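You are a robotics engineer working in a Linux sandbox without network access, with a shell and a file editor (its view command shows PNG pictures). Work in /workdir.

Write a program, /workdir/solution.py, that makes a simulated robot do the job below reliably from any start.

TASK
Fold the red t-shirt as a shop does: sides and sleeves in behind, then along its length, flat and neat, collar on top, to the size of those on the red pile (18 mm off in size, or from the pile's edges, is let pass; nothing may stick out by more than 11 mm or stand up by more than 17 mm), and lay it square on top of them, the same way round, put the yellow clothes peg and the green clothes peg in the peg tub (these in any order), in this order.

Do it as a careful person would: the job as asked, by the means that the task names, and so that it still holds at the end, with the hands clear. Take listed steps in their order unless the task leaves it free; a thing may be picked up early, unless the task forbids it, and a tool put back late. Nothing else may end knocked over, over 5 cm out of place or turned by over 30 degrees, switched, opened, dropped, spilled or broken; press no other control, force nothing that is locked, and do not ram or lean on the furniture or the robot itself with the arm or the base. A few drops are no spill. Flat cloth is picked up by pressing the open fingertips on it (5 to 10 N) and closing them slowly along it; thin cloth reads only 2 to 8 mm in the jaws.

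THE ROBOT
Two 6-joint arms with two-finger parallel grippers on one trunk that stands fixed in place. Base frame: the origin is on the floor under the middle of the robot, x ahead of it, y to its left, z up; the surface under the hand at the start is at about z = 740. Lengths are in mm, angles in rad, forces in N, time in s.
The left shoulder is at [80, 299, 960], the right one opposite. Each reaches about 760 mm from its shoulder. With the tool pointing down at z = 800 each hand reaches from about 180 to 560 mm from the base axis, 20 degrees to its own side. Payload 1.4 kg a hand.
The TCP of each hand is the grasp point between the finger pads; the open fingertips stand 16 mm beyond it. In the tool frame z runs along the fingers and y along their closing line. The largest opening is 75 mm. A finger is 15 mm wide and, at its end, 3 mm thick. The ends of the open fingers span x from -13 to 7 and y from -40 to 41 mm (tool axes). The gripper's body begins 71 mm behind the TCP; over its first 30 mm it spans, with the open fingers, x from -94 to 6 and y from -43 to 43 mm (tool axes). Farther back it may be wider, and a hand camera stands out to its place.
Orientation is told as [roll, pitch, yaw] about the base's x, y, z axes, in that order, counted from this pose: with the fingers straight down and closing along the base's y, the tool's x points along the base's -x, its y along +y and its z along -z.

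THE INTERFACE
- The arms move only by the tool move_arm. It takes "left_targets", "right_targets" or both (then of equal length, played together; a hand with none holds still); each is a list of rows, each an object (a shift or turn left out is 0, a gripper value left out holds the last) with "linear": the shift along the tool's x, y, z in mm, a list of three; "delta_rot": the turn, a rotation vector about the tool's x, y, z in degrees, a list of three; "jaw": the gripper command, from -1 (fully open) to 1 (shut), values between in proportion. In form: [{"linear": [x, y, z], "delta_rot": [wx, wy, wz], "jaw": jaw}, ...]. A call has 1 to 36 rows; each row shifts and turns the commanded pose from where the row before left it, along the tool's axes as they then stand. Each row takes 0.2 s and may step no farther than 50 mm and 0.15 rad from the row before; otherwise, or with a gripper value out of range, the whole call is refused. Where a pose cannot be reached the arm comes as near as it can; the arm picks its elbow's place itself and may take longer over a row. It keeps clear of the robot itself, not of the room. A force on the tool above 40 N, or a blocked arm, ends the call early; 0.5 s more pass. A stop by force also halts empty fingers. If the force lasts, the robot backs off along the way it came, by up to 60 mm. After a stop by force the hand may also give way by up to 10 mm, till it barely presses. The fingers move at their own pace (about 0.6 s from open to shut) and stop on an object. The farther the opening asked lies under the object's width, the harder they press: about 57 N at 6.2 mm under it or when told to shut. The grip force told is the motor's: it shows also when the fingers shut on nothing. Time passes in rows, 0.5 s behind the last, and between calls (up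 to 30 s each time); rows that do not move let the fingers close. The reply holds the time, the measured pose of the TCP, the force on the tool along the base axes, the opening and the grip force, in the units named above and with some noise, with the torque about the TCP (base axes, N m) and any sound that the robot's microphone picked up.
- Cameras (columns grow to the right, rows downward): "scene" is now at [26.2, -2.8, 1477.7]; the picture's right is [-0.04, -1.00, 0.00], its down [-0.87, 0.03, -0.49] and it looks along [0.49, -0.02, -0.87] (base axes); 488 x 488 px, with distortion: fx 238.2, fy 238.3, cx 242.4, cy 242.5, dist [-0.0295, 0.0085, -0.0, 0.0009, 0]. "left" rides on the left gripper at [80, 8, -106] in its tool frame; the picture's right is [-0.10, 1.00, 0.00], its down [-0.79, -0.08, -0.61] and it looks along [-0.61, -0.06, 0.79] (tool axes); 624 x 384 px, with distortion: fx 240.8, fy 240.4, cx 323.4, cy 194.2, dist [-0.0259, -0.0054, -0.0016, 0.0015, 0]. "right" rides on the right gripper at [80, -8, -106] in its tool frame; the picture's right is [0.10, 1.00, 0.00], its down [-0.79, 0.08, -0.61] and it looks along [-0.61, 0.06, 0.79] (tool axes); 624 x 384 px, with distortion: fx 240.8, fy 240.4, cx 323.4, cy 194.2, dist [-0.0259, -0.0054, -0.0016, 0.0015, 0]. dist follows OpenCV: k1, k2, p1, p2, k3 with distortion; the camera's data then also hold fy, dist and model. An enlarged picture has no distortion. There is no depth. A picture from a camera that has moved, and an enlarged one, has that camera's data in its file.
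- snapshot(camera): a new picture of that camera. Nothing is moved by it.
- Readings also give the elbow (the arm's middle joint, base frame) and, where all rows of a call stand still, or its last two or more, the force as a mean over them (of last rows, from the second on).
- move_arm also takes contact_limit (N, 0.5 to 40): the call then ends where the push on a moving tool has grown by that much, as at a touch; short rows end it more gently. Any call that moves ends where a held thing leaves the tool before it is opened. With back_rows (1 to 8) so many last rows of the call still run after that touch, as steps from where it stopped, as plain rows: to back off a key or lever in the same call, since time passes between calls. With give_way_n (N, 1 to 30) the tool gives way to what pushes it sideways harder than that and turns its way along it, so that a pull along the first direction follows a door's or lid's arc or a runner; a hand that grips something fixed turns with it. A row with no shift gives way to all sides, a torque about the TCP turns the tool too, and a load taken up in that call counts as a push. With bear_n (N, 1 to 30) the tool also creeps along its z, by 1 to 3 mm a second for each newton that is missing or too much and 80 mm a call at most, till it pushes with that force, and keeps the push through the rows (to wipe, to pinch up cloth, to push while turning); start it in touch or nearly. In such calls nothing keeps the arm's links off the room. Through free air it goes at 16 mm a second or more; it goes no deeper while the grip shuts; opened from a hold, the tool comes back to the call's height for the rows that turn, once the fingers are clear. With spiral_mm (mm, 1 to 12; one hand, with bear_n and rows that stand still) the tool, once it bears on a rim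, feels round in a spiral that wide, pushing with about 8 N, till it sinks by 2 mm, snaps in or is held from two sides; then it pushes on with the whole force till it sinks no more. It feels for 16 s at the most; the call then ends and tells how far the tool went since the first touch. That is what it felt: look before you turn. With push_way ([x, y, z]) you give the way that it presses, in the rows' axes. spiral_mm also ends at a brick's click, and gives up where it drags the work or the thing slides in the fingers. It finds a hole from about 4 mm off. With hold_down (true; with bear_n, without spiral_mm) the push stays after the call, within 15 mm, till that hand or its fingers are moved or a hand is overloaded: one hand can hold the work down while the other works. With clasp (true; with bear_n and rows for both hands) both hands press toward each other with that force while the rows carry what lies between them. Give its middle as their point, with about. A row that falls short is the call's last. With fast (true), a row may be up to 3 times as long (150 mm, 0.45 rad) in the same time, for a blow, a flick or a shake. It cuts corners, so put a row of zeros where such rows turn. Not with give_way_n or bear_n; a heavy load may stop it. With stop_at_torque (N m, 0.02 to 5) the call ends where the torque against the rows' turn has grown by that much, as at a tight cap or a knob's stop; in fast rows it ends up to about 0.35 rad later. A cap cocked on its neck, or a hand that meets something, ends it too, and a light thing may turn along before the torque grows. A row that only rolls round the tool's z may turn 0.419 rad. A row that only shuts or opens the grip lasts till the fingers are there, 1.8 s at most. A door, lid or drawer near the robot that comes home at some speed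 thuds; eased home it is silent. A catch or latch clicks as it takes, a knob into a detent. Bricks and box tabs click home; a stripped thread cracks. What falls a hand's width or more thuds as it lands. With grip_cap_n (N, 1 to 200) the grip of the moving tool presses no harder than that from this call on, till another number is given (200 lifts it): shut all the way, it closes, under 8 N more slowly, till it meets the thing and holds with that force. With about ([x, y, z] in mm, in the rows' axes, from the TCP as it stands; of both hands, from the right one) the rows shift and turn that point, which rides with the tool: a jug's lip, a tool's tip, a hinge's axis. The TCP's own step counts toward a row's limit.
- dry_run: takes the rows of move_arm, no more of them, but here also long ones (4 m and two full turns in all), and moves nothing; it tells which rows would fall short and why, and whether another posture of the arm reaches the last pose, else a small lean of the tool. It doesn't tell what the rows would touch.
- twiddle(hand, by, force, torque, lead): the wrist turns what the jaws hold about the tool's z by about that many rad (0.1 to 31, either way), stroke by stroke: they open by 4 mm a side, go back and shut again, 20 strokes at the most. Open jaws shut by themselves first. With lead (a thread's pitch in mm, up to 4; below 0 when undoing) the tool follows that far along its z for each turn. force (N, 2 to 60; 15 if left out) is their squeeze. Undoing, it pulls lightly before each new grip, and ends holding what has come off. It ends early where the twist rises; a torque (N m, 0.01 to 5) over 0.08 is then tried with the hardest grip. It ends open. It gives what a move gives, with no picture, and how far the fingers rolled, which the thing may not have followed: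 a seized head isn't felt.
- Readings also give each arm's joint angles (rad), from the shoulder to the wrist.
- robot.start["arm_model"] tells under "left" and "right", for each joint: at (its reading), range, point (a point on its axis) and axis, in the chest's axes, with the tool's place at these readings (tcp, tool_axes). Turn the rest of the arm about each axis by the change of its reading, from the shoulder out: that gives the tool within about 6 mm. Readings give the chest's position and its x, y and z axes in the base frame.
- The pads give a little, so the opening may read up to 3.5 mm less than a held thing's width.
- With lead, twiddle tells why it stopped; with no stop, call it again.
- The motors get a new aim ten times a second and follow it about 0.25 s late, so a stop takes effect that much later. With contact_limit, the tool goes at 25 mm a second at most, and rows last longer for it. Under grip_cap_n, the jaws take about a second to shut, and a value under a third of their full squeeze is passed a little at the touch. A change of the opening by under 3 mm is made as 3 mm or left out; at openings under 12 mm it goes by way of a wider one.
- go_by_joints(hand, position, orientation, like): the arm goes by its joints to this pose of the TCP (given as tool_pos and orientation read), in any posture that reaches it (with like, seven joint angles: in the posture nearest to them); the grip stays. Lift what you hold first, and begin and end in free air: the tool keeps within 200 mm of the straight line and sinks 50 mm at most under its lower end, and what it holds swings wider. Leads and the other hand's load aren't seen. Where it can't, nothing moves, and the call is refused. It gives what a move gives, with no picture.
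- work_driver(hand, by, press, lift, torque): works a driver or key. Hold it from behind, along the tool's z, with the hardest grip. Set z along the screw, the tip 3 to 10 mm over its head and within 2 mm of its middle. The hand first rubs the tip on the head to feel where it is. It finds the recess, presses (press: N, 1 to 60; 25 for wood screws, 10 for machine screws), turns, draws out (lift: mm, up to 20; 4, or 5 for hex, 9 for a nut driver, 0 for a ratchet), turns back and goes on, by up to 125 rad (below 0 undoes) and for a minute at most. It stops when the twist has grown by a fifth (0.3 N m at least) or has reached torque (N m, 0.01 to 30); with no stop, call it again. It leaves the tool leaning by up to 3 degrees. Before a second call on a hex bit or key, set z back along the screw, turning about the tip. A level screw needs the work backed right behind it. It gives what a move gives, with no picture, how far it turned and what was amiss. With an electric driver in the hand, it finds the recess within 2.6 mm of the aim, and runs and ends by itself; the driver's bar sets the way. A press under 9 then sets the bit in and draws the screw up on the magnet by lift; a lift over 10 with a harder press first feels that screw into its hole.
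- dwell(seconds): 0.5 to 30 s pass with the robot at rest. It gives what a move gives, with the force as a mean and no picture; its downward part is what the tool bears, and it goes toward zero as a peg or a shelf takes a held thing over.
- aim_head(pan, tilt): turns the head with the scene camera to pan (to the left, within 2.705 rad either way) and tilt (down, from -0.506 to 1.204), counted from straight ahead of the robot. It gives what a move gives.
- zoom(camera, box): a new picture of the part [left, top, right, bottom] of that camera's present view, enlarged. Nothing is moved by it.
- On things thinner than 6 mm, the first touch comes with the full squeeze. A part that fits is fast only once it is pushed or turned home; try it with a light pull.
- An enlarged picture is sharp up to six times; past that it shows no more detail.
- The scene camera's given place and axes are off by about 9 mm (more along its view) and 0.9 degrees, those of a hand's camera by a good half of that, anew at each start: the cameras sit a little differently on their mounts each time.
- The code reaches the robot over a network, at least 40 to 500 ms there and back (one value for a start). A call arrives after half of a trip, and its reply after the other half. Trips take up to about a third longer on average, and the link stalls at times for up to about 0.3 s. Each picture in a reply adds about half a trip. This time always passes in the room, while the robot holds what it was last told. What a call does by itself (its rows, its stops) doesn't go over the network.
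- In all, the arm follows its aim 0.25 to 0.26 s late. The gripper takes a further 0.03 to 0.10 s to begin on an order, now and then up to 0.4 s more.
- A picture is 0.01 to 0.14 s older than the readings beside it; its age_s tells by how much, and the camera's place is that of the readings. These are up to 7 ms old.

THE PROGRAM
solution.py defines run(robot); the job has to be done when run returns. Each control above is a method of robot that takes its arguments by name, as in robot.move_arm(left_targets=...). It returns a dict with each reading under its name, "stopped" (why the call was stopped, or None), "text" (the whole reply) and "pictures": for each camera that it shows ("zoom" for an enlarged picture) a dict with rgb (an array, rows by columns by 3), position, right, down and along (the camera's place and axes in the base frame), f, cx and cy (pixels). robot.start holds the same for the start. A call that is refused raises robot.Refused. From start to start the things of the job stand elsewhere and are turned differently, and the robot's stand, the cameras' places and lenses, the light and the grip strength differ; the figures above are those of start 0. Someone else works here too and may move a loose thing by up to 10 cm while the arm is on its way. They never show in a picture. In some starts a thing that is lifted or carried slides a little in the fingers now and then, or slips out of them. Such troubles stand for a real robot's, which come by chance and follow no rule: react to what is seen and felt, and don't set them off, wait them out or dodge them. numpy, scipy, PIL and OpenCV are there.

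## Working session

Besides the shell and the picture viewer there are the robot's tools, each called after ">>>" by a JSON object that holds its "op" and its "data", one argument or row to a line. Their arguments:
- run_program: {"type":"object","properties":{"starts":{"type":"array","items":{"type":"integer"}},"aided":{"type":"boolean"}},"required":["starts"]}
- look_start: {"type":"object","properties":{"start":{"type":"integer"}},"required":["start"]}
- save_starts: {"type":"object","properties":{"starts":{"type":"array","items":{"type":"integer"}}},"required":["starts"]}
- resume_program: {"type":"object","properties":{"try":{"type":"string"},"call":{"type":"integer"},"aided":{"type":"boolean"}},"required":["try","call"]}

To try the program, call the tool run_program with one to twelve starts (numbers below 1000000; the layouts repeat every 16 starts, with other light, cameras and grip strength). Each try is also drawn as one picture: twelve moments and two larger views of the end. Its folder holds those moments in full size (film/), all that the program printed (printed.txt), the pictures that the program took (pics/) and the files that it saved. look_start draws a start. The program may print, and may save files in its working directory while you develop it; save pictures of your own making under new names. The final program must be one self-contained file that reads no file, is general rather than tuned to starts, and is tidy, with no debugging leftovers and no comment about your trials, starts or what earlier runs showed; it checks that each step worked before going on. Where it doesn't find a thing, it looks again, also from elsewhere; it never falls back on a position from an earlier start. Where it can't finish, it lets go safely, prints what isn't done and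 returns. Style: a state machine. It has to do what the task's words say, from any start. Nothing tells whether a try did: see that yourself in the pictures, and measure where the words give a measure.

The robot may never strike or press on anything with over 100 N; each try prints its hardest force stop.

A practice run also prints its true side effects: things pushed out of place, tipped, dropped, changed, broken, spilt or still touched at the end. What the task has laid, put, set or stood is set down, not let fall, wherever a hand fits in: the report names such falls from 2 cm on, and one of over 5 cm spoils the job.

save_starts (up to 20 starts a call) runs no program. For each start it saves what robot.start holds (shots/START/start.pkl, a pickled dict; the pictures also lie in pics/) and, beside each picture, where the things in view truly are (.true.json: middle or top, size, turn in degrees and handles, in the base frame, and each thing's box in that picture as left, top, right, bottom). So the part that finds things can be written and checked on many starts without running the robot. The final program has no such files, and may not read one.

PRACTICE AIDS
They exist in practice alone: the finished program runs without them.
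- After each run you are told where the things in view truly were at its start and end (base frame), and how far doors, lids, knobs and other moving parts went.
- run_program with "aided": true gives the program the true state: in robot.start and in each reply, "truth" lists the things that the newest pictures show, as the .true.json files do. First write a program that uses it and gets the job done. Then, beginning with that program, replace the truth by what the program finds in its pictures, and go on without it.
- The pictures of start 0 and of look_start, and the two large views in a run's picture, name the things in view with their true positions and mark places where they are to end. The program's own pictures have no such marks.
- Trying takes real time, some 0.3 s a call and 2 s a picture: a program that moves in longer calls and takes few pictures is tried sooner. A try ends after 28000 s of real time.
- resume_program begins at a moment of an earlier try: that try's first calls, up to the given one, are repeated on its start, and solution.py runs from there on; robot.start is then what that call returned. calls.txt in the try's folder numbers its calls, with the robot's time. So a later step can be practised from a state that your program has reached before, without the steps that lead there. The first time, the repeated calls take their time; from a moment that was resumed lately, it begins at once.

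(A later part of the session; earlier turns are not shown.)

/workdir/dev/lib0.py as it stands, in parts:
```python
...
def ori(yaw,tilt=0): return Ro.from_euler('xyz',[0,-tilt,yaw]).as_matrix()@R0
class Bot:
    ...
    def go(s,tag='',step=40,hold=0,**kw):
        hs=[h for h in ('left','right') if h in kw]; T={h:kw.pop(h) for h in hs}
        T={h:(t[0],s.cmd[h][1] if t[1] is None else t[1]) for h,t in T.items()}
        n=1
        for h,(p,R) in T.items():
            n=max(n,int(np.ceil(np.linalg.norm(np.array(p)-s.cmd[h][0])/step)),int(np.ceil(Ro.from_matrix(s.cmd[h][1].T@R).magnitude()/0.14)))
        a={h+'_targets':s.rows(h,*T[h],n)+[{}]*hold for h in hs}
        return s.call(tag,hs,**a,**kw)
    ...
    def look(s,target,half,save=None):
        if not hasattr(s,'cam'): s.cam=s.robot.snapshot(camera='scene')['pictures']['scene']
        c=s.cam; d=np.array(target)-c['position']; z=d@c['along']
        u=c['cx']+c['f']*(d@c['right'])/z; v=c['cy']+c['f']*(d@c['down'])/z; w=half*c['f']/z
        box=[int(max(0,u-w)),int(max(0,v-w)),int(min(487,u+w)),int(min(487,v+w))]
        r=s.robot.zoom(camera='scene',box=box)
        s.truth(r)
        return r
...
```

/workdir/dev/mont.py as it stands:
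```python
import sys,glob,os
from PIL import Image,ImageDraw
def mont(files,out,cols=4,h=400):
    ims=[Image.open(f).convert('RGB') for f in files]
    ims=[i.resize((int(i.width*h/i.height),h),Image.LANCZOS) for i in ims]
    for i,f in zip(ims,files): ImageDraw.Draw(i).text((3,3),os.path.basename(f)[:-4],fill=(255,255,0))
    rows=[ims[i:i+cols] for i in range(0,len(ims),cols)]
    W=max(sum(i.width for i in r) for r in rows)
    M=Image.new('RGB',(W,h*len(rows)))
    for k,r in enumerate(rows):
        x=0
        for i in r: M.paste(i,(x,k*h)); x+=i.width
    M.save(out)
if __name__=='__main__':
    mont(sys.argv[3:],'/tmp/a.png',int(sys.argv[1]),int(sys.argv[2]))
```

```bash
cd /workdir; d=$(ls -d runs/* | tail -1); grep -v '^   T' $d/printed.txt; python3 dev/mont.py 3 380 $(ls $d/pics/*.png | tail -n +4 | grep -v scene)
```

```text
a t=3.6 rt=4 left p=[328.3 143.5 825.3] err=[-1.7  3.5  5.3] rerr=[0.8 0.7 1.9] F=[1.1, 0.6, 1.3] mF=None w=75.0 g=0.0 stop=None
a t=3.6 rt=4 right p=[ 327.3 -269.6  806.7] err=[-2.7  0.4  6.7] rerr=[-0.5 -0.2 -1.5] F=[-0.1, -0.4, 0.9] mF=None w=75.0 g=0.0 stop=None
jaw t=4.7 rt=5 right p=[ 329.5 -270.9  805.5] err=[-0.5 -0.9  5.5] rerr=[-0.5 -0.8 -0.5] F=[0.3, 0.2, 0.9] mF=[0.27, 0.01, 1.4] w=53.0 g=0.0 stop=None
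d t=5.9 rt=7 right p=[ 329.2 -273.5  773.9] err=[-0.8  1.5  5.9] rerr=[-0.5 -0.3 -0.2] F=[0.1, 0.2, 1.0] mF=[-0.2, 0.98, 1.2] w=53.0 g=0.0 stop=None
bear t=8.1 rt=23 right p=[ 330.9 -273.3  757.1] err=[  0.9   1.7 -10.9] rerr=[-0.4 -0.6 -0.2] F=[-1.1, -0.3, 8.4] mF=[-0.11, 0.51, 2.98] w=53.0 g=0.0 stop=None
close t=16.6 rt=133 right p=[ 330.4 -266.4  756.7] err=[  0.4   8.6 -11.3] rerr=[ 2.1 -0.3 -0.3] F=[0.7, 1.0, 9.2] mF=[-0.53, 1.3, 8.95] w=2.7 g=56.9 stop=None
lift t=18.0 rt=145 right p=[ 325.3 -268.2  783.2] err=[ -4.7   1.8 -16.8] rerr=[ 1.1  0.2 -0. ] F=[0.6, -0.6, -2.1] mF=None w=2.7 g=56.9 stop=None
lift t=19.5 rt=164 right p=[ 329.3 -200.9  862.6] err=[ -0.7  -0.9 -17.4] rerr=[0.6 0.  0.8] F=[0.1, -0.9, -1.7] mF=None w=2.7 g=56.3 stop=None
over t=21.7 rt=203 right p=[ 320.5 -134.9  769.1] err=[-9.5 -4.9 -5.9] rerr=[-0.1  1.   0.6] F=[-2.3, -2.5, -0.1] mF=None w=2.7 g=57.1 stop=None
open t=23.0 rt=216 right p=[ 324.5 -131.9  769.4] err=[-5.5 -1.9 -5.6] rerr=[0.2 0.5 0.3] F=[-2.6, -1.7, 1.4] mF=[-2.48, -2.03, 1.22] w=44.6 g=0.1 stop=None
up t=24.0 rt=223 right p=[ 330.1 -130.3  815. ] err=[  0.1  -0.3 -15. ] rerr=[ 0.5 -0.1  0.2] F=[0.7, 0.6, -0.5] mF=None w=44.6 g=0.1 stop=None
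up t=26.7 rt=226 left p=[301.3 287.2 941.9] err=[ 1.3 -2.8 -8.1] rerr=[-0.7  0.4 -1.3] F=[0.6, -0.4, -2.5] mF=None w=75.0 g=0.1 stop=None
up t=26.7 rt=226 right p=[ 249.2 -480.6  890.4] err=[-0.8 -0.6 -9.6] rerr=[-1.3 -0.5 -1.3] F=[-2.5, 1.8, 0.4] mF=None w=44.6 g=0.0 stop=None
```

View /tmp/a.png

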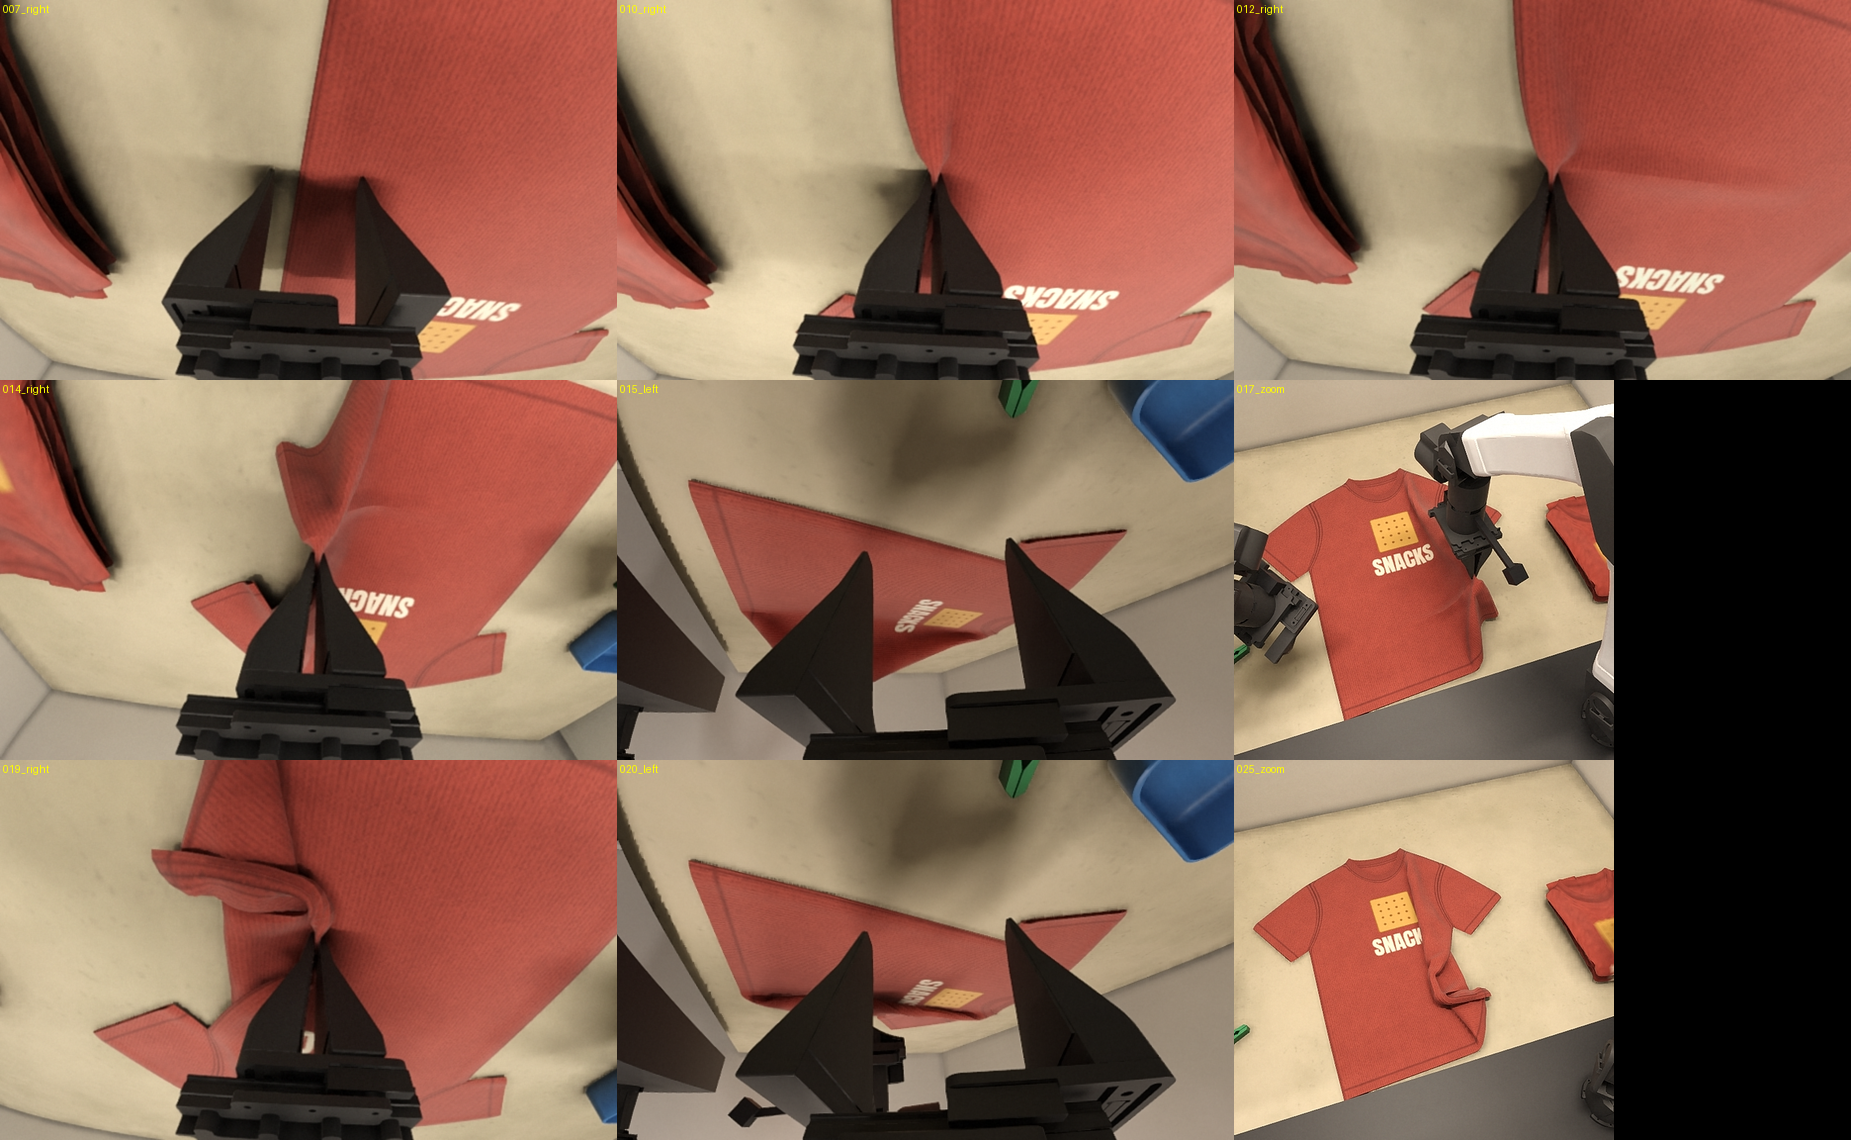

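```bash
cd /workdir; ls runs dev; cat runs/005_start0/calls.txt | tr '\n' ';'
```

```text
dev:
e1.py
lib0.py
mont.py

runs:
002_start1
003_start0
004_start0
005_start0
1 1.2 s aim_head;2 3.6 s move_arm;3 4.7 s move_arm;4 5.9 s move_arm;5 8.1 s move_arm;6 8.2 s snapshot;7 16.6 s move_arm;8 16.7 s snapshot;9 18.0 s move_arm;10 18.1 s snapshot;11 19.5 s move_arm;12 19.6 s snapshot;13 19.8 s snapshot;14 19.9 s snapshot;15 20.0 s zoom;16 21.7 s move_arm;17 21.8 s snapshot;18 21.9 s snapshot;19 23.0 s move_arm;20 24.0 s move_arm;21 26.7 s move_arm;22 27.0 s zoom;
```

```bash
cd /workdir; cat > dev/rect.py <<'EOF'
import numpy as np, json, cv2, sys
def load(f):
    c=json.load(open(f[:-4]+'.json')); c={k:(np.array(v,float) if isinstance(v,list) else v) for k,v in c.items()}
    c['rgb']=cv2.imread(f)[:,:,::-1].copy(); return c
def project(c,P):
    d=np.asarray(P,float)-c['position']; z=d@c['along']; x=d@c['right']/z; y=d@c['down']/z
    if 'dist' in c:
        k1,k2,p1,p2,k3=c['dist']; r=x*x+y*y; g=1+k1*r+k2*r*r+k3*r**3
        x,y=x*g+2*p1*x*y+p2*(r+2*x*x), y*g+p1*(r+2*y*y)+2*p2*x*y
    return np.stack([c['cx']+c['f']*x,c['cy']+c.get('fy',c['f'])*y],-1)
def top(c,x0,x1,y0,y1,z=742,s=1.0,grid=True):
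    X,Y=np.meshgrid(np.arange(x1,x0,-s),np.arange(y1,y0,-s),indexing='ij')
    uv=project(c,np.stack([X,Y,np.full_like(X,z)],-1)).astype(np.float32)
    im=cv2.remap(c['rgb'],uv[...,0],uv[...,1],cv2.INTER_CUBIC)
    if grid:
        for x in range(int(np.ceil(x0/100))*100,int(x1),100):
            r=int((x1-x)/s); im[r:r+1,::4]=(0,0,255); cv2.putText(im,str(x),(2,r),0,0.4,(0,0,255))
        for y in range(int(np.ceil(y0/100))*100,int(y1),100):
            r=int((y1-y)/s); im[::4,r:r+1]=(0,0,255); cv2.putText(im,str(y),(r,12),0,0.4,(0,0,255))
    return im
if __name__=='__main__':
    a=[float(v) for v in sys.argv[2:]]
    cv2.imwrite('/tmp/a.png',top(load(sys.argv[1]),*a)[:,:,::-1])
EOF
python3 - <<'EOF'
import sys; sys.path.insert(0,'dev')
from rect import *
a=top(load('runs/003_start0/pics/003_scene.png'),0,1000,-850,650,742,1.5)
b=top(load('runs/003_start0/pics/004_zoom.png'),130,730,-450,250,742,0.9)
h=min(a.shape[0],b.shape[0])
cv2.imwrite('/tmp/a.png',np.hstack([a[:h],b[:h]])[:,:,::-1])
EOF
```

```text
(no output)
```

View /tmp/a.png

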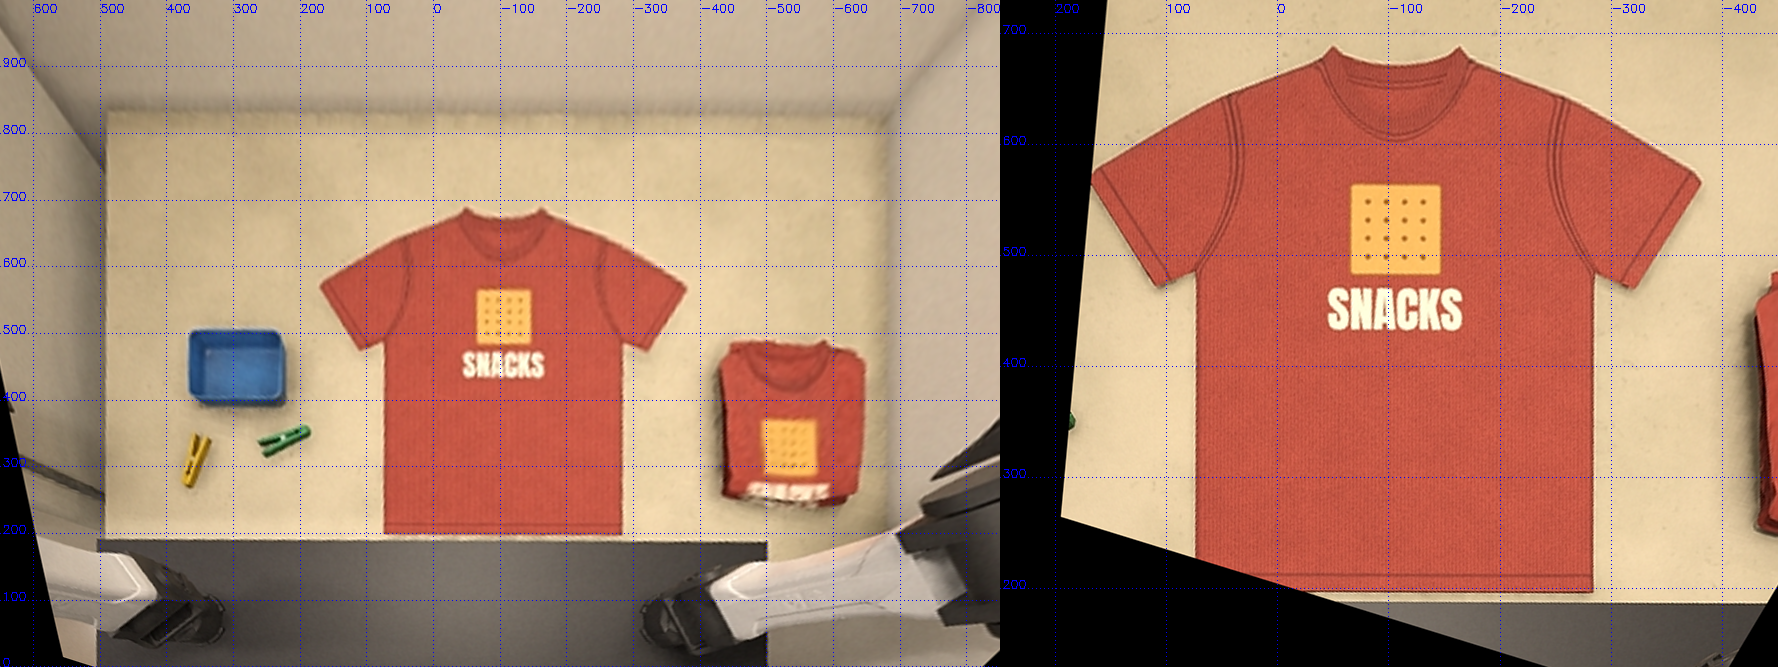

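```bash
cd /workdir; cat > dev/kin.py <<'EOF'
import numpy as np, pickle
from scipy.spatial.transform import Rotation as Ro
np.set_printoptions(precision=2,suppress=True,linewidth=200)
def fk(m,q,frames=False):
    R=np.eye(3); p=np.zeros(3); fr=[]
    for i in range(7):
        if i!=2:
            a=np.array(m['axis'][i]); a=a/np.linalg.norm(a); c=np.array(m['point'][i])
            fr.append((R@c+p,R@a))
            Q=Ro.from_rotvec(a*(q[i]-m['at'][i])).as_matrix()
            p=p+R@(c-Q@c); R=R@Q
    T=R@np.array(m['tcp'])+p+[0,0,960]; A=R@np.array(m['tool_axes']).T
    return (T,A,[(c+[0,0,960],a) for c,a in fr]) if frames else (T,A)
if __name__=='__main__':
  for s in (0,1,5):
    d=pickle.load(open(f'shots/{s}/start.pkl','rb'))
    for h in ('left','right'):
        m=d['arm_model'][h]
        T,A,fr=fk(m,[0,0,0,np.pi/2,np.pi/2,np.pi/2,0],True)
        print(s,h,T,A.ravel()); print('   ',[ (c,a) for c,a in fr])
EOF
python3 dev/kin.py
cat > dev/e1.py <<'EOF'
def run(robot):
    b=Bot(robot); log=[]
    sh=[t for t in robot.start['truth'] if t['name']=='red t-shirt'][0]
    C=np.array(sh['own_corners']); hem=(C[0]+C[1])/2; yc=hem[1]; x0=hem[0]
    b.go('park',right=([230,-520,930],ori(-0.7)),left=([270,230,930],ori(-0.3)))
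    b.r=robot.aim_head(pan=-0.3,tilt=1.0)
    r=robot.snapshot(camera='scene'); log.append(('scene',r))
    r=b.look([x0+250,yc,742],350); log.append(('zoom',r))
    def at(h,p,tilt,roll=0):
        base=np.array([60,300 if h=='left' else -300]); yaw=np.arctan2(p[1]-base[1],p[0]-base[0])
        R=ori(yaw,tilt)@Ro.from_euler('z',roll).as_matrix()
        b.go('at',hold=2,**{h:(p,R)})
        r=robot.snapshot(camera=h); r.update({k:v for k,v in b.r.items() if k not in r}); log.append((h,r))
        r=b.look(p,130); r.update({k:v for k,v in b.r.items() if k not in r}); log.append(('z'+h,r))
    at('right',[x0+330,yc,880],0.3)
    at('right',[x0+330,yc,810],0.4)
    at('right',[650,yc-60,810],0.7)
    at('right',[x0+200,yc,810],0.1,1.2)
    at('right',[x0+200,yc,810],0.1,-1.2)
    at('right',[x0+100,yc-150,810],0.0)
    b.go('park',right=([230,-520,930],ori(-0.7)))
    at('left',[x0+150,yc+170,880],0.4)
    at('left',[x0+150,yc+170,830],0.3)
    at('left',[x0+290,yc+220,820],0.7)
    at('left',[x0+100,yc+120,820],0.5,0.5)
    pickle.dump(log,open('log.pkl','wb'))
EOF
cat dev/lib0.py dev/e1.py > solution.py
```

```text
0 left [ 280.96  299.96 1043.71] [-1.  0.  0.  0.  1. -0. -0. -0. -1.]
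    [(array([ 60. , 300. , 919.1]), array([ 0.,  0., -1.])), (array([ 80.02, 299.95, 960.  ]), array([0., 1., 0.])), (array([  80.02,  299.95, 1224.  ]), array([0., 1., 0.])), (array([ 325.01,  299.96, 1284.08]), array([ 0.,  1., -0.])), (array([ 364.51,  300.01, 1210.09]), array([ 1., -0.,  0.])), (array([ 324.94,  299.98, 1174.77]), array([-0.,  0.,  1.]))]
0 right [ 281.02 -299.99 1043.64] [-1.  0. -0.  0.  1. -0.  0. -0. -1.]
    [(array([  60. , -300. ,  919.1]), array([0., 0., 1.])), (array([  80.04, -300.  ,  960.  ]), array([0., 1., 0.])), (array([  79.98, -300.01, 1223.99]), array([0., 1., 0.])), (array([ 325.02, -299.94, 1283.96]), array([0., 1., 0.])), (array([ 364.51, -300.  , 1209.96]), array([-1.,  0.,  0.])), (array([ 324.97, -299.99, 1174.66]), array([-0., -0., -1.]))]
1 left [ 280.97  300.01 1043.76] [-1.  0.  0.  0.  1.  0. -0.  0. -1.]
    [(array([ 60. , 300. , 919.1]), array([ 0.,  0., -1.])), (array([ 80.  , 299.96, 960.  ]), array([-0.,  1.,  0.])), (array([  79.93,  299.99, 1223.97]), array([-0.,  1.,  0.])), (array([ 324.96,  299.94, 1283.98]), array([-0.,  1.,  0.])), (array([ 364.49,  300.04, 1209.98]), array([1., 0., 0.])), (array([ 325.02,  300.04, 1174.67]), array([-0., -0.,  1.]))]
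1 right [ 281.08 -300.01 1043.71] [-1. -0.  0. -0.  1. -0. -0. -0. -1.]
    [(array([  60. , -300. ,  919.1]), array([0., 0., 1.])), (array([  79.97, -299.94,  960.  ]), array([-0.,  1.,  0.])), (array([  80.02, -299.96, 1224.06]), array([-0.,  1.,  0.])), (array([ 324.95, -299.98, 1284.  ]), array([-0.,  1.,  0.])), (array([ 364.5 , -299.97, 1210.05]), array([-1., -0., -0.])), (array([ 325.02, -299.96, 1174.7 ]), array([ 0., -0., -1.]))]
5 left [ 281.    300.08 1043.67] [-1. -0. -0. -0.  1.  0.  0.  0. -1.]
    [(array([ 60. , 300. , 919.1]), array([ 0.,  0., -1.])), (array([ 79.97, 300.  , 960.  ]), array([-0.,  1.,  0.])), (array([  80.  ,  300.01, 1224.06]), array([-0.,  1.,  0.])), (array([ 325.01,  300.  , 1284.04]), array([-0.,  1.,  0.])), (array([ 364.45,  300.03, 1210.04]), array([1., 0., 0.])), (array([ 325.01,  300.03, 1174.74]), array([ 0., -0.,  1.]))]
5 right [ 280.95 -299.96 1043.73] [-1. -0.  0. -0.  1.  0. -0. -0. -1.]
    [(array([  60. , -300. ,  919.1]), array([0., 0., 1.])), (array([  80.  , -299.94,  960.  ]), array([-0.,  1.,  0.])), (array([  80.02, -299.99, 1224.04]), array([-0.,  1.,  0.])), (array([ 325.02, -299.95, 1284.03]), array([-0.,  1., -0.])), (array([ 364.44, -299.98, 1210.08]), array([-1., -0., -0.])), (array([ 324.97, -300.01, 1174.73]), array([ 0.,  0., -1.]))]
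```

>>> {"op": "run_program", "data": {
  "starts": [0,5,6,12],
  "aided": true
}}

```text
start 0: the program ran to its end; ended at 35 s after 36 calls; force stops 0; side effects: none; picture: runs/006_start0/film.png
truly, at the start (base frame, mm): red t-shirt middle [457.0, -104.0, 742.0], its own corners (two of the hem, then the upper outer ends) [[197.0, 78.0, 742.0], [197.0, -286.0, 743.0], [584.0, -378.0, 742.0], [584.0, 170.0, 742.0]], the middle of its top edge [681.0, -104.0, 742.0], 100% lying open; yellow clothes peg middle [304.0, 363.0, 748.0], turned 162.0 degrees; tub top [435.0, 290.0, 744.0], turned -90.0 degrees; green clothes peg middle [339.0, 225.0, 748.0], turned -67.0 degrees; peg tub middle [435.0, 290.0, 760.0], turned -90.0 degrees
truly, at the end (base frame, mm): red t-shirt middle [457.0, -104.0, 742.0], its own corners (two of the hem, then the upper outer ends) [[197.0, 78.0, 742.0], [197.0, -286.0, 743.0], [584.0, -378.0, 742.0], [584.0, 170.0, 742.0]], the middle of its top edge [681.0, -104.0, 742.0], 100% lying open; yellow clothes peg middle [304.0, 363.0, 748.0], turned 162.0 degrees; tub top [435.0, 290.0, 744.0], turned -90.0 degrees; folded red t-shirt middle [363.0, -525.0, 771.0], turned -91.0 degrees; folded red t-shirt middle [360.0, -534.0, 750.0], turned -93.0 degrees; peg tub middle [435.0, 290.0, 760.0], turned -90.0 degrees
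s': [[197.0, 78.0, 742.0], [197.0, -286.0, 743.0], [584.0, -378.0, 742.0], [584.0, 170.0, 742.0]], 'lies_open': 1.0, 'neck': [681.0, -104.0, 742.0]}
at t=20.2 rt=36 right p=[ 394.5 -106.7  802.6] err=[-2.5 -2.7 -7.4] rerr=[-0.5  1.4 -1. ] F=[2.3, 1.5, -0.8] mF=[3.51, 1.96, -1.41] w=75.0 g=0.1 stop=None
   T {'centre': [457.0, -104.0, 742.0], 'top_z': 748.0, 'own_corners': [[197.0, 78.0, 742.0], [197.0, -286.0, 743.0], [584.0, -378.0, 742.0], [584.0, 170.0, 742.0]], 'lies_open': 1.0, 'neck': [681.0, -104.0, 742.0]}
at t=23.8 rt=43 right p=[ 296.5 -256.6  809.1] err=[-0.5 -2.6 -0.9] rerr=[-0.6  0.8  1. ] F=[2.1, -0.6, -1.2] mF=[2.59, 0.74, -0.8] w=75.0 g=0.1 stop=None
   T {'centre': [457.0, -104.0, 742.0], 'top_z': 748.0, 'own_corners': [[197.0, 78.0, 742.0], [197.0, -286.0, 743.0], [584.0, -378.0, 742.0], [584.0, 170.0, 742.0]], 'lies_open': 1.0, 'neck': [681.0, -104.0, 742.0]}
park t=26.5 rt=49 right p=[ 232.7 -524.4  928.8] err=[ 2.7 -4.4 -1.2] rerr=[-1.6 -0.7 -0.4] F=[-2.0, 2.2, -1.2] mF=None w=75.0 g=0.1 stop=None
at t=28.5 rt=53 left p=[342.4  71.2 875.7] err=[-4.6  5.2 -4.3] rerr=[0.2 1.1 0.5] F=[-1.3, 1.8, -0.2] mF=[-1.86, 1.76, -0.4] w=75.0 g=0.0 stop=None
   T {'centre': [457.0, -104.0, 742.0], 'top_z': 748.0, 'own_corners': [[197.0, 78.0, 742.0], [197.0, -286.0, 743.0], [584.0, -378.0, 742.0], [584.0, 170.0, 742.0]], 'lies_open': 1.0, 'neck': [681.0, -104.0, 742.0]}
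at t=30.2 rt=56 left p=[341.2  72.5 826.8] err=[-5.8  6.5 -3.2] rerr=[0.2 0.7 0.3] F=[-2.3, 1.1, 0.5] mF=[-2.36, 1.93, 0.15] w=75.0 g=0.0 stop=None
   T {'centre': [457.0, -104.0, 742.0], 'top_z': 748.0, 'own_corners': [[197.0, 78.0, 742.0], [197.0, -286.0, 743.0], [584.0, -378.0, 742.0], [584.0, 170.0, 742.0]], 'lies_open': 1.0, 'neck': [681.0, -104.0, 742.0]}
at t=32.3 rt=61 left p=[490.5 118.4 832.5] err=[ 3.5  2.4 12.5] rerr=[-0.3 -0.9  0.3] F=[-0.4, -0.5, 1.5] mF=[0.46, -0.01, 1.98] w=75.0 g=0.1 stop=None
   T {'centre': [457.0, -104.0, 742.0], 'top_z': 748.0, 'own_corners': [[197.0, 78.0, 742.0], [197.0, -286.0, 743.0], [584.0, -378.0, 742.0], [584.0, 170.0, 742.0]], 'lies_open': 1.0, 'neck': [681.0, -104.0, 742.0]}
at t=35.0 rt=66 left p=[298.6  15.4 814.4] err=[ 1.6 -0.6 -5.6] rerr=[-0.3  0.8  0.6] F=[0.3, -2.3, -1.9] mF=[1.18, -1.85, -1.41] w=75.0 g=0.0 stop=None
   T {'centre': [457.0, -104.0, 742.0], 'top_z': 748.0, 'own_corners': [[197.0, 78.0, 742.0], [197.0, -286.0, 743.0], [584.0, -378.0, 742.0], [584.0, 170.0, 742.0]], 'lies_open': 1.0, 'neck': [681.0, -104.0, 742.0]}

start 5: the program ran to its end; ended at 37 s after 36 calls; force stops 0; side effects: none; picture: runs/006_start5/film.png
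truly, at the start (base frame, mm): red t-shirt middle [524.0, -289.0, 742.0], its own corners (two of the hem, then the upper outer ends) [[270.0, -99.0, 742.0], [259.0, -464.0, 743.0], [642.0, -567.0, 743.0], [659.0, -19.0, 742.0]], the middle of its top edge [748.0, -296.0, 742.0], 100% lying open; yellow clothes peg middle [337.0, 168.0, 748.0], turned -113.0 degrees; tub top [535.0, 90.0, 744.0], turned -90.0 degrees; green clothes peg middle [391.0, 12.0, 748.0], turned 108.0 degrees; peg tub middle [535.0, 90.0, 760.0], turned -90.0 degrees
truly, at the end (base frame, mm): red t-shirt middle [524.0, -289.0, 742.0], its own corners (two of the hem, then the upper outer ends) [[270.0, -99.0, 742.0], [259.0, -464.0, 743.0], [642.0, -567.0, 743.0], [659.0, -19.0, 742.0]], the middle of its top edge [748.0, -296.0, 742.0], 100% lying open; tub top [535.0, 90.0, 744.0], turned -90.0 degrees; folded red t-shirt middle [457.0, -684.0, 771.0], turned -110.0 degrees; folded red t-shirt middle [452.0, -689.0, 750.0], turned -113.0 degrees; peg tub middle [535.0, 90.0, 760.0], turned -90.0 degrees
2.0], [259.0, -464.0, 743.0], [642.0, -567.0, 743.0], [659.0, -19.0, 742.0]], 'lies_open': 1.0, 'neck': [748.0, -296.0, 742.0]}
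at t=20.3 rt=35 right p=[ 460.8 -282.1  802.3] err=[-3.7 -0.6 -7.7] rerr=[ 0.2  1.7 -0.9] F=[3.1, 0.7, -1.5] mF=[3.89, 0.14, -0.85] w=75.0 g=0.0 stop=None
   T {'centre': [524.0, -289.0, 742.0], 'top_z': 748.0, 'own_corners': [[270.0, -99.0, 742.0], [259.0, -464.0, 743.0], [642.0, -567.0, 743.0], [659.0, -19.0, 742.0]], 'lies_open': 1.0, 'neck': [748.0, -296.0, 742.0]}
at t=24.2 rt=42 right p=[ 365.4 -432.7  805.5] err=[ 0.9 -1.2 -4.5] rerr=[-0.5  0.6  0.6] F=[2.9, -0.3, -1.2] mF=[3.11, -1.57, -1.08] w=75.0 g=0.1 stop=None
   T {'centre': [524.0, -289.0, 742.0], 'top_z': 748.0, 'own_corners': [[270.0, -99.0, 742.0], [259.0, -464.0, 743.0], [642.0, -567.0, 743.0], [659.0, -19.0, 742.0]], 'lies_open': 1.0, 'neck': [748.0, -296.0, 742.0]}
park t=26.5 rt=47 right p=[ 231.  -521.8  923.5] err=[ 1.  -1.8 -6.5] rerr=[-0.1  0.8 -0.7] F=[0.8, -0.6, -1.0] mF=None w=75.0 g=0.0 stop=None
at t=29.6 rt=51 left p=[ 414.8 -111.3  886.8] err=[0.3 0.2 6.8] rerr=[-1.1  0.1  0.6] F=[-4.3, 4.1, -0.7] mF=[-3.96, 4.38, -1.35] w=75.0 g=0.0 stop=None
   T {'centre': [524.0, -289.0, 742.0], 'top_z': 748.0, 'own_corners': [[270.0, -99.0, 742.0], [259.0, -464.0, 743.0], [642.0, -567.0, 743.0], [659.0, -19.0, 742.0]], 'lies_open': 1.0, 'neck': [748.0, -296.0, 742.0]}
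at t=31.5 rt=55 left p=[ 416.3 -113.5  838.4] err=[ 1.8 -2.   8.4] rerr=[-1.3 -0.3  0.6] F=[-1.9, 2.0, -0.2] mF=[-3.36, 4.03, -0.51] w=75.0 g=0.1 stop=None
   T {'centre': [524.0, -289.0, 742.0], 'top_z': 748.0, 'own_corners': [[270.0, -99.0, 742.0], [259.0, -464.0, 743.0], [642.0, -567.0, 743.0], [659.0, -19.0, 742.0]], 'lies_open': 1.0, 'neck': [748.0, -296.0, 742.0]}
at t=33.8 rt=59 left p=[550.1 -60.  812.7] err=[-4.4  1.5 -7.3] rerr=[0.5 1.5 0.2] F=[4.8, -3.1, -0.3] mF=[4.89, -3.68, -0.14] w=75.0 g=0.1 stop=None
   T {'centre': [524.0, -289.0, 742.0], 'top_z': 748.0, 'own_corners': [[270.0, -99.0, 742.0], [259.0, -464.0, 743.0], [642.0, -567.0, 743.0], [659.0, -19.0, 742.0]], 'lies_open': 1.0, 'neck': [748.0, -296.0, 742.0]}
at t=36.7 rt=65 left p=[ 359.6 -160.7  808.3] err=[ -4.9   0.8 -11.7] rerr=[0.3 1.4 0.1] F=[-0.8, 0.9, -1.1] mF=[-1.13, 1.41, -1.01] w=75.0 g=0.1 stop=None
   T {'centre': [524.0, -289.0, 742.0], 'top_z': 748.0, 'own_corners': [[270.0, -99.0, 742.0], [259.0, -464.0, 743.0], [642.0, -567.0, 743.0], [659.0, -19.0, 742.0]], 'lies_open': 1.0, 'neck': [748.0, -296.0, 742.0]}

start 6: the program ran to its end; ended at 44 s after 36 calls; force stops 0; side effects: none; picture: runs/006_start6/film.png
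truly, at the start (base frame, mm): red t-shirt middle [444.0, -245.0, 742.0], its own corners (two of the hem, then the upper outer ends) [[184.0, -63.0, 742.0], [184.0, -427.0, 743.0], [571.0, -520.0, 743.0], [571.0, 29.0, 743.0]], the middle of its top edge [668.0, -245.0, 742.0], 100% lying open; yellow clothes peg middle [217.0, 217.0, 748.0], turned -1.0 degrees; tub top [435.0, 140.0, 744.0], turned -90.0 degrees; green clothes peg middle [281.0, 74.0, 748.0], turned 4.0 degrees; peg tub middle [435.0, 140.0, 760.0], turned -90.0 degrees
truly, at the end (base frame, mm): red t-shirt middle [444.0, -245.0, 742.0], its own corners (two of the hem, then the upper outer ends) [[184.0, -63.0, 742.0], [184.0, -427.0, 743.0], [571.0, -520.0, 743.0], [571.0, 29.0, 743.0]], the middle of its top edge [668.0, -245.0, 742.0], 100% lying open; yellow clothes peg middle [217.0, 217.0, 748.0], turned -1.0 degrees; green clothes peg middle [281.0, 74.0, 748.0], turned 4.0 degrees; folded red t-shirt middle [436.0, -666.0, 771.0], turned -89.0 degrees; peg tub middle [435.0, 140.0, 760.0], turned -90.0 degrees; folded red t-shirt middle [434.0, -674.0, 750.0], turned -91.0 degrees
[184.0, -63.0, 742.0], [184.0, -427.0, 743.0], [571.0, -520.0, 743.0], [571.0, 29.0, 743.0]], 'lies_open': 1.0, 'neck': [668.0, -245.0, 742.0]}
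at t=23.8 rt=41 right p=[ 381.4 -244.2  806.1] err=[-2.6  0.8 -3.9] rerr=[ 0.4  1.4 -0.9] F=[3.3, 1.4, -2.1] mF=[2.87, 0.92, -0.75] w=75.0 g=0.1 stop=None
   T {'centre': [444.0, -245.0, 742.0], 'top_z': 747.0, 'own_corners': [[184.0, -63.0, 742.0], [184.0, -427.0, 743.0], [571.0, -520.0, 743.0], [571.0, 29.0, 743.0]], 'lies_open': 1.0, 'neck': [668.0, -245.0, 742.0]}
at t=28.5 rt=49 right p=[ 285.1 -398.8  806.9] err=[ 1.1 -3.8 -3.1] rerr=[-0.3  0.4  0.9] F=[2.9, -1.2, -1.4] mF=[2.37, -1.34, -0.88] w=75.0 g=0.1 stop=None
   T {'centre': [444.0, -245.0, 742.0], 'top_z': 747.0, 'own_corners': [[184.0, -63.0, 742.0], [184.0, -427.0, 743.0], [571.0, -520.0, 743.0], [571.0, 29.0, 743.0]], 'lies_open': 1.0, 'neck': [668.0, -245.0, 742.0]}
park t=31.2 rt=54 right p=[ 230.7 -529.8  928.1] err=[ 0.7 -9.8 -1.9] rerr=[-1.7 -0.8 -1. ] F=[-2.0, 0.5, -0.1] mF=None w=75.0 g=0.0 stop=None
at t=34.1 rt=57 left p=[328.2 -72.  882.6] err=[-5.8  3.   2.6] rerr=[0.2 0.8 0.8] F=[-3.0, 3.4, -0.6] mF=[-1.99, 3.13, -0.14] w=75.0 g=0.2 stop=None
   T {'centre': [444.0, -245.0, 742.0], 'top_z': 747.0, 'own_corners': [[184.0, -63.0, 742.0], [184.0, -427.0, 743.0], [571.0, -520.0, 743.0], [571.0, 29.0, 743.0]], 'lies_open': 1.0, 'neck': [668.0, -245.0, 742.0]}
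at t=36.6 rt=62 left p=[330.7 -75.  831.7] err=[-3.3  0.   1.7] rerr=[-0.2  0.2  0.6] F=[-2.2, 3.0, -0.3] mF=[-2.3, 3.76, -0.66] w=75.0 g=0.1 stop=None
   T {'centre': [444.0, -245.0, 742.0], 'top_z': 747.0, 'own_corners': [[184.0, -63.0, 742.0], [184.0, -427.0, 743.0], [571.0, -520.0, 743.0], [571.0, 29.0, 743.0]], 'lies_open': 1.0, 'neck': [668.0, -245.0, 742.0]}
at t=39.5 rt=67 left p=[472.5 -22.1 813.2] err=[-1.5  2.9 -6.8] rerr=[0.8 0.9 0.3] F=[2.5, -2.1, 0.0] mF=[2.72, -2.02, -0.34] w=75.0 g=0.0 stop=None
   T {'centre': [444.0, -245.0, 742.0], 'top_z': 747.0, 'own_corners': [[184.0, -63.0, 742.0], [184.0, -427.0, 743.0], [571.0, -520.0, 743.0], [571.0, 29.0, 743.0]], 'lies_open': 1.0, 'neck': [668.0, -245.0, 742.0]}
at t=43.0 rt=73 left p=[ 280.8 -128.1  812.1] err=[-3.2 -3.1 -7.9] rerr=[-0.5  0.7  0.3] F=[0.5, 0.7, -0.2] mF=[-1.04, 1.18, -1.3] w=75.0 g=0.0 stop=None
   T {'centre': [444.0, -245.0, 742.0], 'top_z': 747.0, 'own_corners': [[184.0, -63.0, 742.0], [184.0, -427.0, 743.0], [571.0, -520.0, 743.0], [571.0, 29.0, 743.0]], 'lies_open': 1.0, 'neck': [668.0, -245.0, 742.0]}

start 12: the program ran to its end; ended at 36 s after 36 calls; force stops 0; side effects: none; picture: runs/006_start12/film.png
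truly, at the start (base frame, mm): red t-shirt middle [544.0, -195.0, 742.0], its own corners (two of the hem, then the upper outer ends) [[284.0, -13.0, 742.0], [284.0, -377.0, 743.0], [671.0, -470.0, 743.0], [671.0, 79.0, 743.0]], the middle of its top edge [768.0, -195.0, 742.0], 100% lying open; yellow clothes peg middle [299.0, 234.0, 748.0], turned 112.0 degrees; tub top [486.0, 226.0, 744.0], turned 57.0 degrees; green clothes peg middle [440.0, 34.0, 748.0], turned 178.0 degrees; peg tub middle [486.0, 226.0, 760.0], turned 57.0 degrees
truly, at the end (base frame, mm): red t-shirt middle [544.0, -195.0, 742.0], its own corners (two of the hem, then the upper outer ends) [[284.0, -13.0, 742.0], [284.0, -377.0, 743.0], [671.0, -470.0, 743.0], [671.0, 79.0, 743.0]], the middle of its top edge [768.0, -195.0, 742.0], 100% lying open; yellow clothes peg middle [299.0, 234.0, 748.0], turned 112.0 degrees; green clothes peg middle [440.0, 34.0, 748.0], turned 178.0 degrees
0, 742.0], [284.0, -377.0, 743.0], [671.0, -470.0, 743.0], [671.0, 79.0, 743.0]], 'lies_open': 1.0, 'neck': [768.0, -195.0, 742.0]}
at t=19.7 rt=34 right p=[ 452.2 -211.   808.7] err=[-31.8 -16.   -1.3] rerr=[ 0.2  2.8 -4.9] F=[3.3, 0.5, -0.8] mF=[3.89, 1.15, -1.2] w=74.9 g=0.2 stop=None
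   T {'centre': [544.0, -195.0, 742.0], 'top_z': 747.0, 'own_corners': [[284.0, -13.0, 742.0], [284.0, -377.0, 743.0], [671.0, -470.0, 743.0], [671.0, 79.0, 743.0]], 'lies_open': 1.0, 'neck': [768.0, -195.0, 742.0]}
at t=23.4 rt=40 right p=[ 344.1 -354.8  814.7] err=[-39.9  -9.8   4.7] rerr=[ 0.2  2.7 -3.1] F=[3.4, -0.9, -0.8] mF=[3.57, -0.37, -0.82] w=74.9 g=0.0 stop=None
   T {'centre': [544.0, -195.0, 742.0], 'top_z': 747.0, 'own_corners': [[284.0, -13.0, 742.0], [284.0, -377.0, 743.0], [671.0, -470.0, 743.0], [671.0, 79.0, 743.0]], 'lies_open': 1.0, 'neck': [768.0, -195.0, 742.0]}
park t=25.8 rt=45 right p=[ 183.2 -518.4  932.7] err=[-46.8   1.6   2.7] rerr=[ 0.1  1.4 -5.1] F=[0.2, -0.3, -1.6] mF=None w=74.9 g=0.2 stop=None
at t=28.4 rt=49 left p=[429.4 -21.2 883.5] err=[-4.6  3.8  3.5] rerr=[-0.1  0.4  0.7] F=[-3.3, 3.5, -0.9] mF=[-3.31, 3.0, -0.71] w=74.9 g=0.0 stop=None
   T {'centre': [544.0, -195.0, 742.0], 'top_z': 747.0, 'own_corners': [[284.0, -13.0, 742.0], [284.0, -377.0, 743.0], [671.0, -470.0, 743.0], [671.0, 79.0, 743.0]], 'lies_open': 1.0, 'neck': [768.0, -195.0, 742.0]}
at t=30.2 rt=53 left p=[430.9 -23.  832.5] err=[-3.1  2.   2.5] rerr=[-0.4 -0.2  0.5] F=[-4.2, 2.9, -0.6] mF=[-2.96, 2.95, -0.76] w=74.9 g=0.1 stop=None
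   T {'centre': [544.0, -195.0, 742.0], 'top_z': 747.0, 'own_corners': [[284.0, -13.0, 742.0], [284.0, -377.0, 743.0], [671.0, -470.0, 743.0], [671.0, 79.0, 743.0]], 'lies_open': 1.0, 'neck': [768.0, -195.0, 742.0]}
at t=32.4 rt=57 left p=[573.   24.7 828.7] err=[-1.  -0.3  8.7] rerr=[ 0.1 -0.4  0.1] F=[-1.7, 0.7, 0.8] mF=[-1.81, 1.07, 1.16] w=74.9 g=0.1 stop=None
   T {'centre': [544.0, -195.0, 742.0], 'top_z': 747.0, 'own_corners': [[284.0, -13.0, 742.0], [284.0, -377.0, 743.0], [671.0, -470.0, 743.0], [671.0, 79.0, 743.0]], 'lies_open': 1.0, 'neck': [768.0, -195.0, 742.0]}
at t=35.2 rt=62 left p=[382.9 -76.8 811.8] err=[-1.1 -1.8 -8.2] rerr=[-0.1  1.1  0.3] F=[1.7, -2.6, -1.2] mF=[1.85, -2.89, -1.54] w=74.9 g=0.1 stop=None
   T {'centre': [544.0, -195.0, 742.0], 'top_z': 747.0, 'own_corners': [[284.0, -13.0, 742.0], [284.0, -377.0, 743.0], [671.0, -470.0, 743.0], [671.0, 79.0, 743.0]], 'lies_open': 1.0, 'neck': [768.0, -195.0, 742.0]}
```

```bash
cd /workdir; ls -la runs/00[6-9]*/ | head -50; for d in runs/00[6-9]*; do tail -2 $d/printed.txt | head -1 | cut -c1-100; grep '!' $d/printed.txt; done
```

```text
runs/006_start0/:
total 16280
drwxr-xr-x  4 agent agent     4096 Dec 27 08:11 .
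drwxr-xr-x 10 agent agent     4096 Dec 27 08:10 ..
-rw-r--r--  1 agent agent      623 Jan  1  1970 calls.txt
drwxr-xr-x  2 agent agent     4096 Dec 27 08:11 film
-rw-r--r--  1 agent agent   819712 Jan  1  1970 film.png
-rw-r--r--  1 agent agent 15813646 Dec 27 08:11 log.pkl
drwxr-xr-x  2 agent agent     4096 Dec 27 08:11 pics
-rw-r--r--  1 agent agent     4327 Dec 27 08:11 printed.txt
-rw-r--r--  1 agent agent     4058 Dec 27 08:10 solution.py

runs/006_start12/:
total 16244
drwxr-xr-x  4 agent agent     4096 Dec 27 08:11 .
drwxr-xr-x 10 agent agent     4096 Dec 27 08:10 ..
-rw-r--r--  1 agent agent      620 Jan  1  1970 calls.txt
drwxr-xr-x  2 agent agent     4096 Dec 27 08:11 film
-rw-r--r--  1 agent agent   782785 Jan  1  1970 film.png
-rw-r--r--  1 agent agent 15812038 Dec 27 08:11 log.pkl
drwxr-xr-x  2 agent agent     4096 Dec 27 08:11 pics
-rw-r--r--  1 agent agent     4500 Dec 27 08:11 printed.txt
-rw-r--r--  1 agent agent     4058 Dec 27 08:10 solution.py

runs/006_start5/:
total 16364
drwxr-xr-x  4 agent agent     4096 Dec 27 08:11 .
drwxr-xr-x 10 agent agent     4096 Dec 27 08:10 ..
-rw-r--r--  1 agent agent      621 Jan  1  1970 calls.txt
drwxr-xr-x  2 agent agent     4096 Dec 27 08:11 film
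-rw-r--r--  1 agent agent   906547 Jan  1  1970 film.png
-rw-r--r--  1 agent agent 15814546 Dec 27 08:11 log.pkl
drwxr-xr-x  2 agent agent     4096 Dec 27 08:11 pics
-rw-r--r--  1 agent agent     4348 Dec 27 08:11 printed.txt
-rw-r--r--  1 agent agent     4058 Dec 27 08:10 solution.py

runs/006_start6/:
total 16332
drwxr-xr-x  4 agent agent     4096 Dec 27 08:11 .
drwxr-xr-x 10 agent agent     4096 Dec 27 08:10 ..
-rw-r--r--  1 agent agent      623 Jan  1  1970 calls.txt
drwxr-xr-x  2 agent agent     4096 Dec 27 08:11 film
-rw-r--r--  1 agent agent   869748 Jan  1  1970 film.png
-rw-r--r--  1 agent agent 15814840 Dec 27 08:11 log.pkl
drwxr-xr-x  2 agent agent     4096 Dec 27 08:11 pics
-rw-r--r--  1 agent agent     4325 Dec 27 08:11 printed.txt
-rw-r--r--  1 agent agent     4058 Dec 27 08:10 solution.py
at t=35.0 rt=66 left p=[298.6  15.4 814.4] err=[ 1.6 -0.6 -5.6] rerr=[-0.3  0.8  0.6] F=[0.3, -2.3, 
at t=35.2 rt=62 left p=[382.9 -76.8 811.8] err=[-1.1 -1.8 -8.2] rerr=[-0.1  1.1  0.3] F=[1.7, -2.6, 
   ! right hand out of reach, approached as far as the arm can: row 13 (row 13: the arm can't take that pose from this posture; short by 36.0 mm and 0.07 rad)
at t=36.7 rt=65 left p=[ 359.6 -160.7  808.3] err=[ -4.9   0.8 -11.7] rerr=[0.3 1.4 0.1] F=[-0.8, 0.
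at t=43.0 rt=73 left p=[ 280.8 -128.1  812.1] err=[-3.2 -3.1 -7.9] rerr=[-0.5  0.7  0.3] F=[0.5, 0.7
```

```bash
cd /workdir
cat > dev/tmpl.py <<'EOF'
import sys; sys.path.insert(0,'dev')
from rect import *
import pickle
from scipy.optimize import least_squares
from scipy.spatial.transform import Rotation as Ro
np.set_printoptions(precision=1,suppress=True,linewidth=200)
L=pickle.load(open('runs/006_start12/log.pkl','rb'))
c=L[1][1]['pictures']['zoom']
im=top(c,230,830,-500,110,742,0.5,grid=False)
f=im.astype(float); m=((f[...,1]/(f[...,0]+1))<0.62).astype(np.uint8)
n,lab,st,_=cv2.connectedComponentsWithStats(m); k=1+np.argmax(st[1:,4])
cs,_=cv2.findContours((lab==k).astype(np.uint8),cv2.RETR_EXTERNAL,cv2.CHAIN_APPROX_NONE)
P=cv2.approxPolyDP(max(cs,key=len),2.5,True)[:,0].astype(float)
W=np.stack([830-P[:,1]*0.5,110-P[:,0]*0.5],1)
true=np.array([[284,-13],[284,-377],[671,-470],[671,79.]])
near=np.array([W[np.argmin(np.linalg.norm(W-t,axis=1))] for t in true]); print(near)
H=cv2.getPerspectiveTransform(near.astype(np.float32),(true-[284,-195.2]).astype(np.float32))
print(cv2.perspectiveTransform(W[None],H)[0])
y=((f[...,1]/(f[...,0]+1)>0.6)&(f[...,2]/(f[...,1]+1)<0.6)).astype(np.uint8)
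n,lab,st,_=cv2.connectedComponentsWithStats(y); k=1+np.argmax(st[1:,4]); x,yy,w,h=st[k,:4]
print(cv2.perspectiveTransform(np.array([[[830-yy*.5,110-x*.5],[830-(yy+h)*.5,110-(x+w)*.5]]]),H)[0])
EOF
python3 dev/tmpl.py; python3 dev/mont.py 5 300 $(ls runs/006_start5/pics/*.png | tail -n +6)
```

```text
[[ 302.   -31.5]
 [ 301.5 -397.5]
 [ 676.  -499. ]
 [ 678.    64. ]]
[[ 404.2 -274.9]
 [ 410.7 -267.5]
 [ 462.8 -179.2]
 [ 479.7 -142.5]
 [ 503.4  -78.1]
 [ 509.4  -67.3]
 [ 519.8  -57. ]
 [ 511.8  -47.4]
 [ 505.2  -29.1]
 [ 501.6   -5.3]
 [ 504.5   29.6]
 [ 509.9   46.5]
 [ 517.8   57.2]
 [ 507.3   66.4]
 [ 501.8   75.6]
 [ 462.4  168.6]
 [ 399.6  268.3]
 [ 391.   274.7]
 [ 387.   274.2]
 [ 291.8  218.2]
 [ 290.3  213.8]
 [ 303.7  182.5]
 [ 299.1  180.1]
 [   0.   182.2]
 [  -1.6  180.2]
 [  -1.8  -20. ]
 [   0.  -181.8]
 [ 233.1 -180.5]
 [ 306.9 -181.8]
 [ 309.4 -184.2]
 [ 298.8 -204. ]
 [ 294.7 -219.3]
 [ 387.  -274.8]]
[[390.9  41.1]
 [303.4 -42.6]]
```

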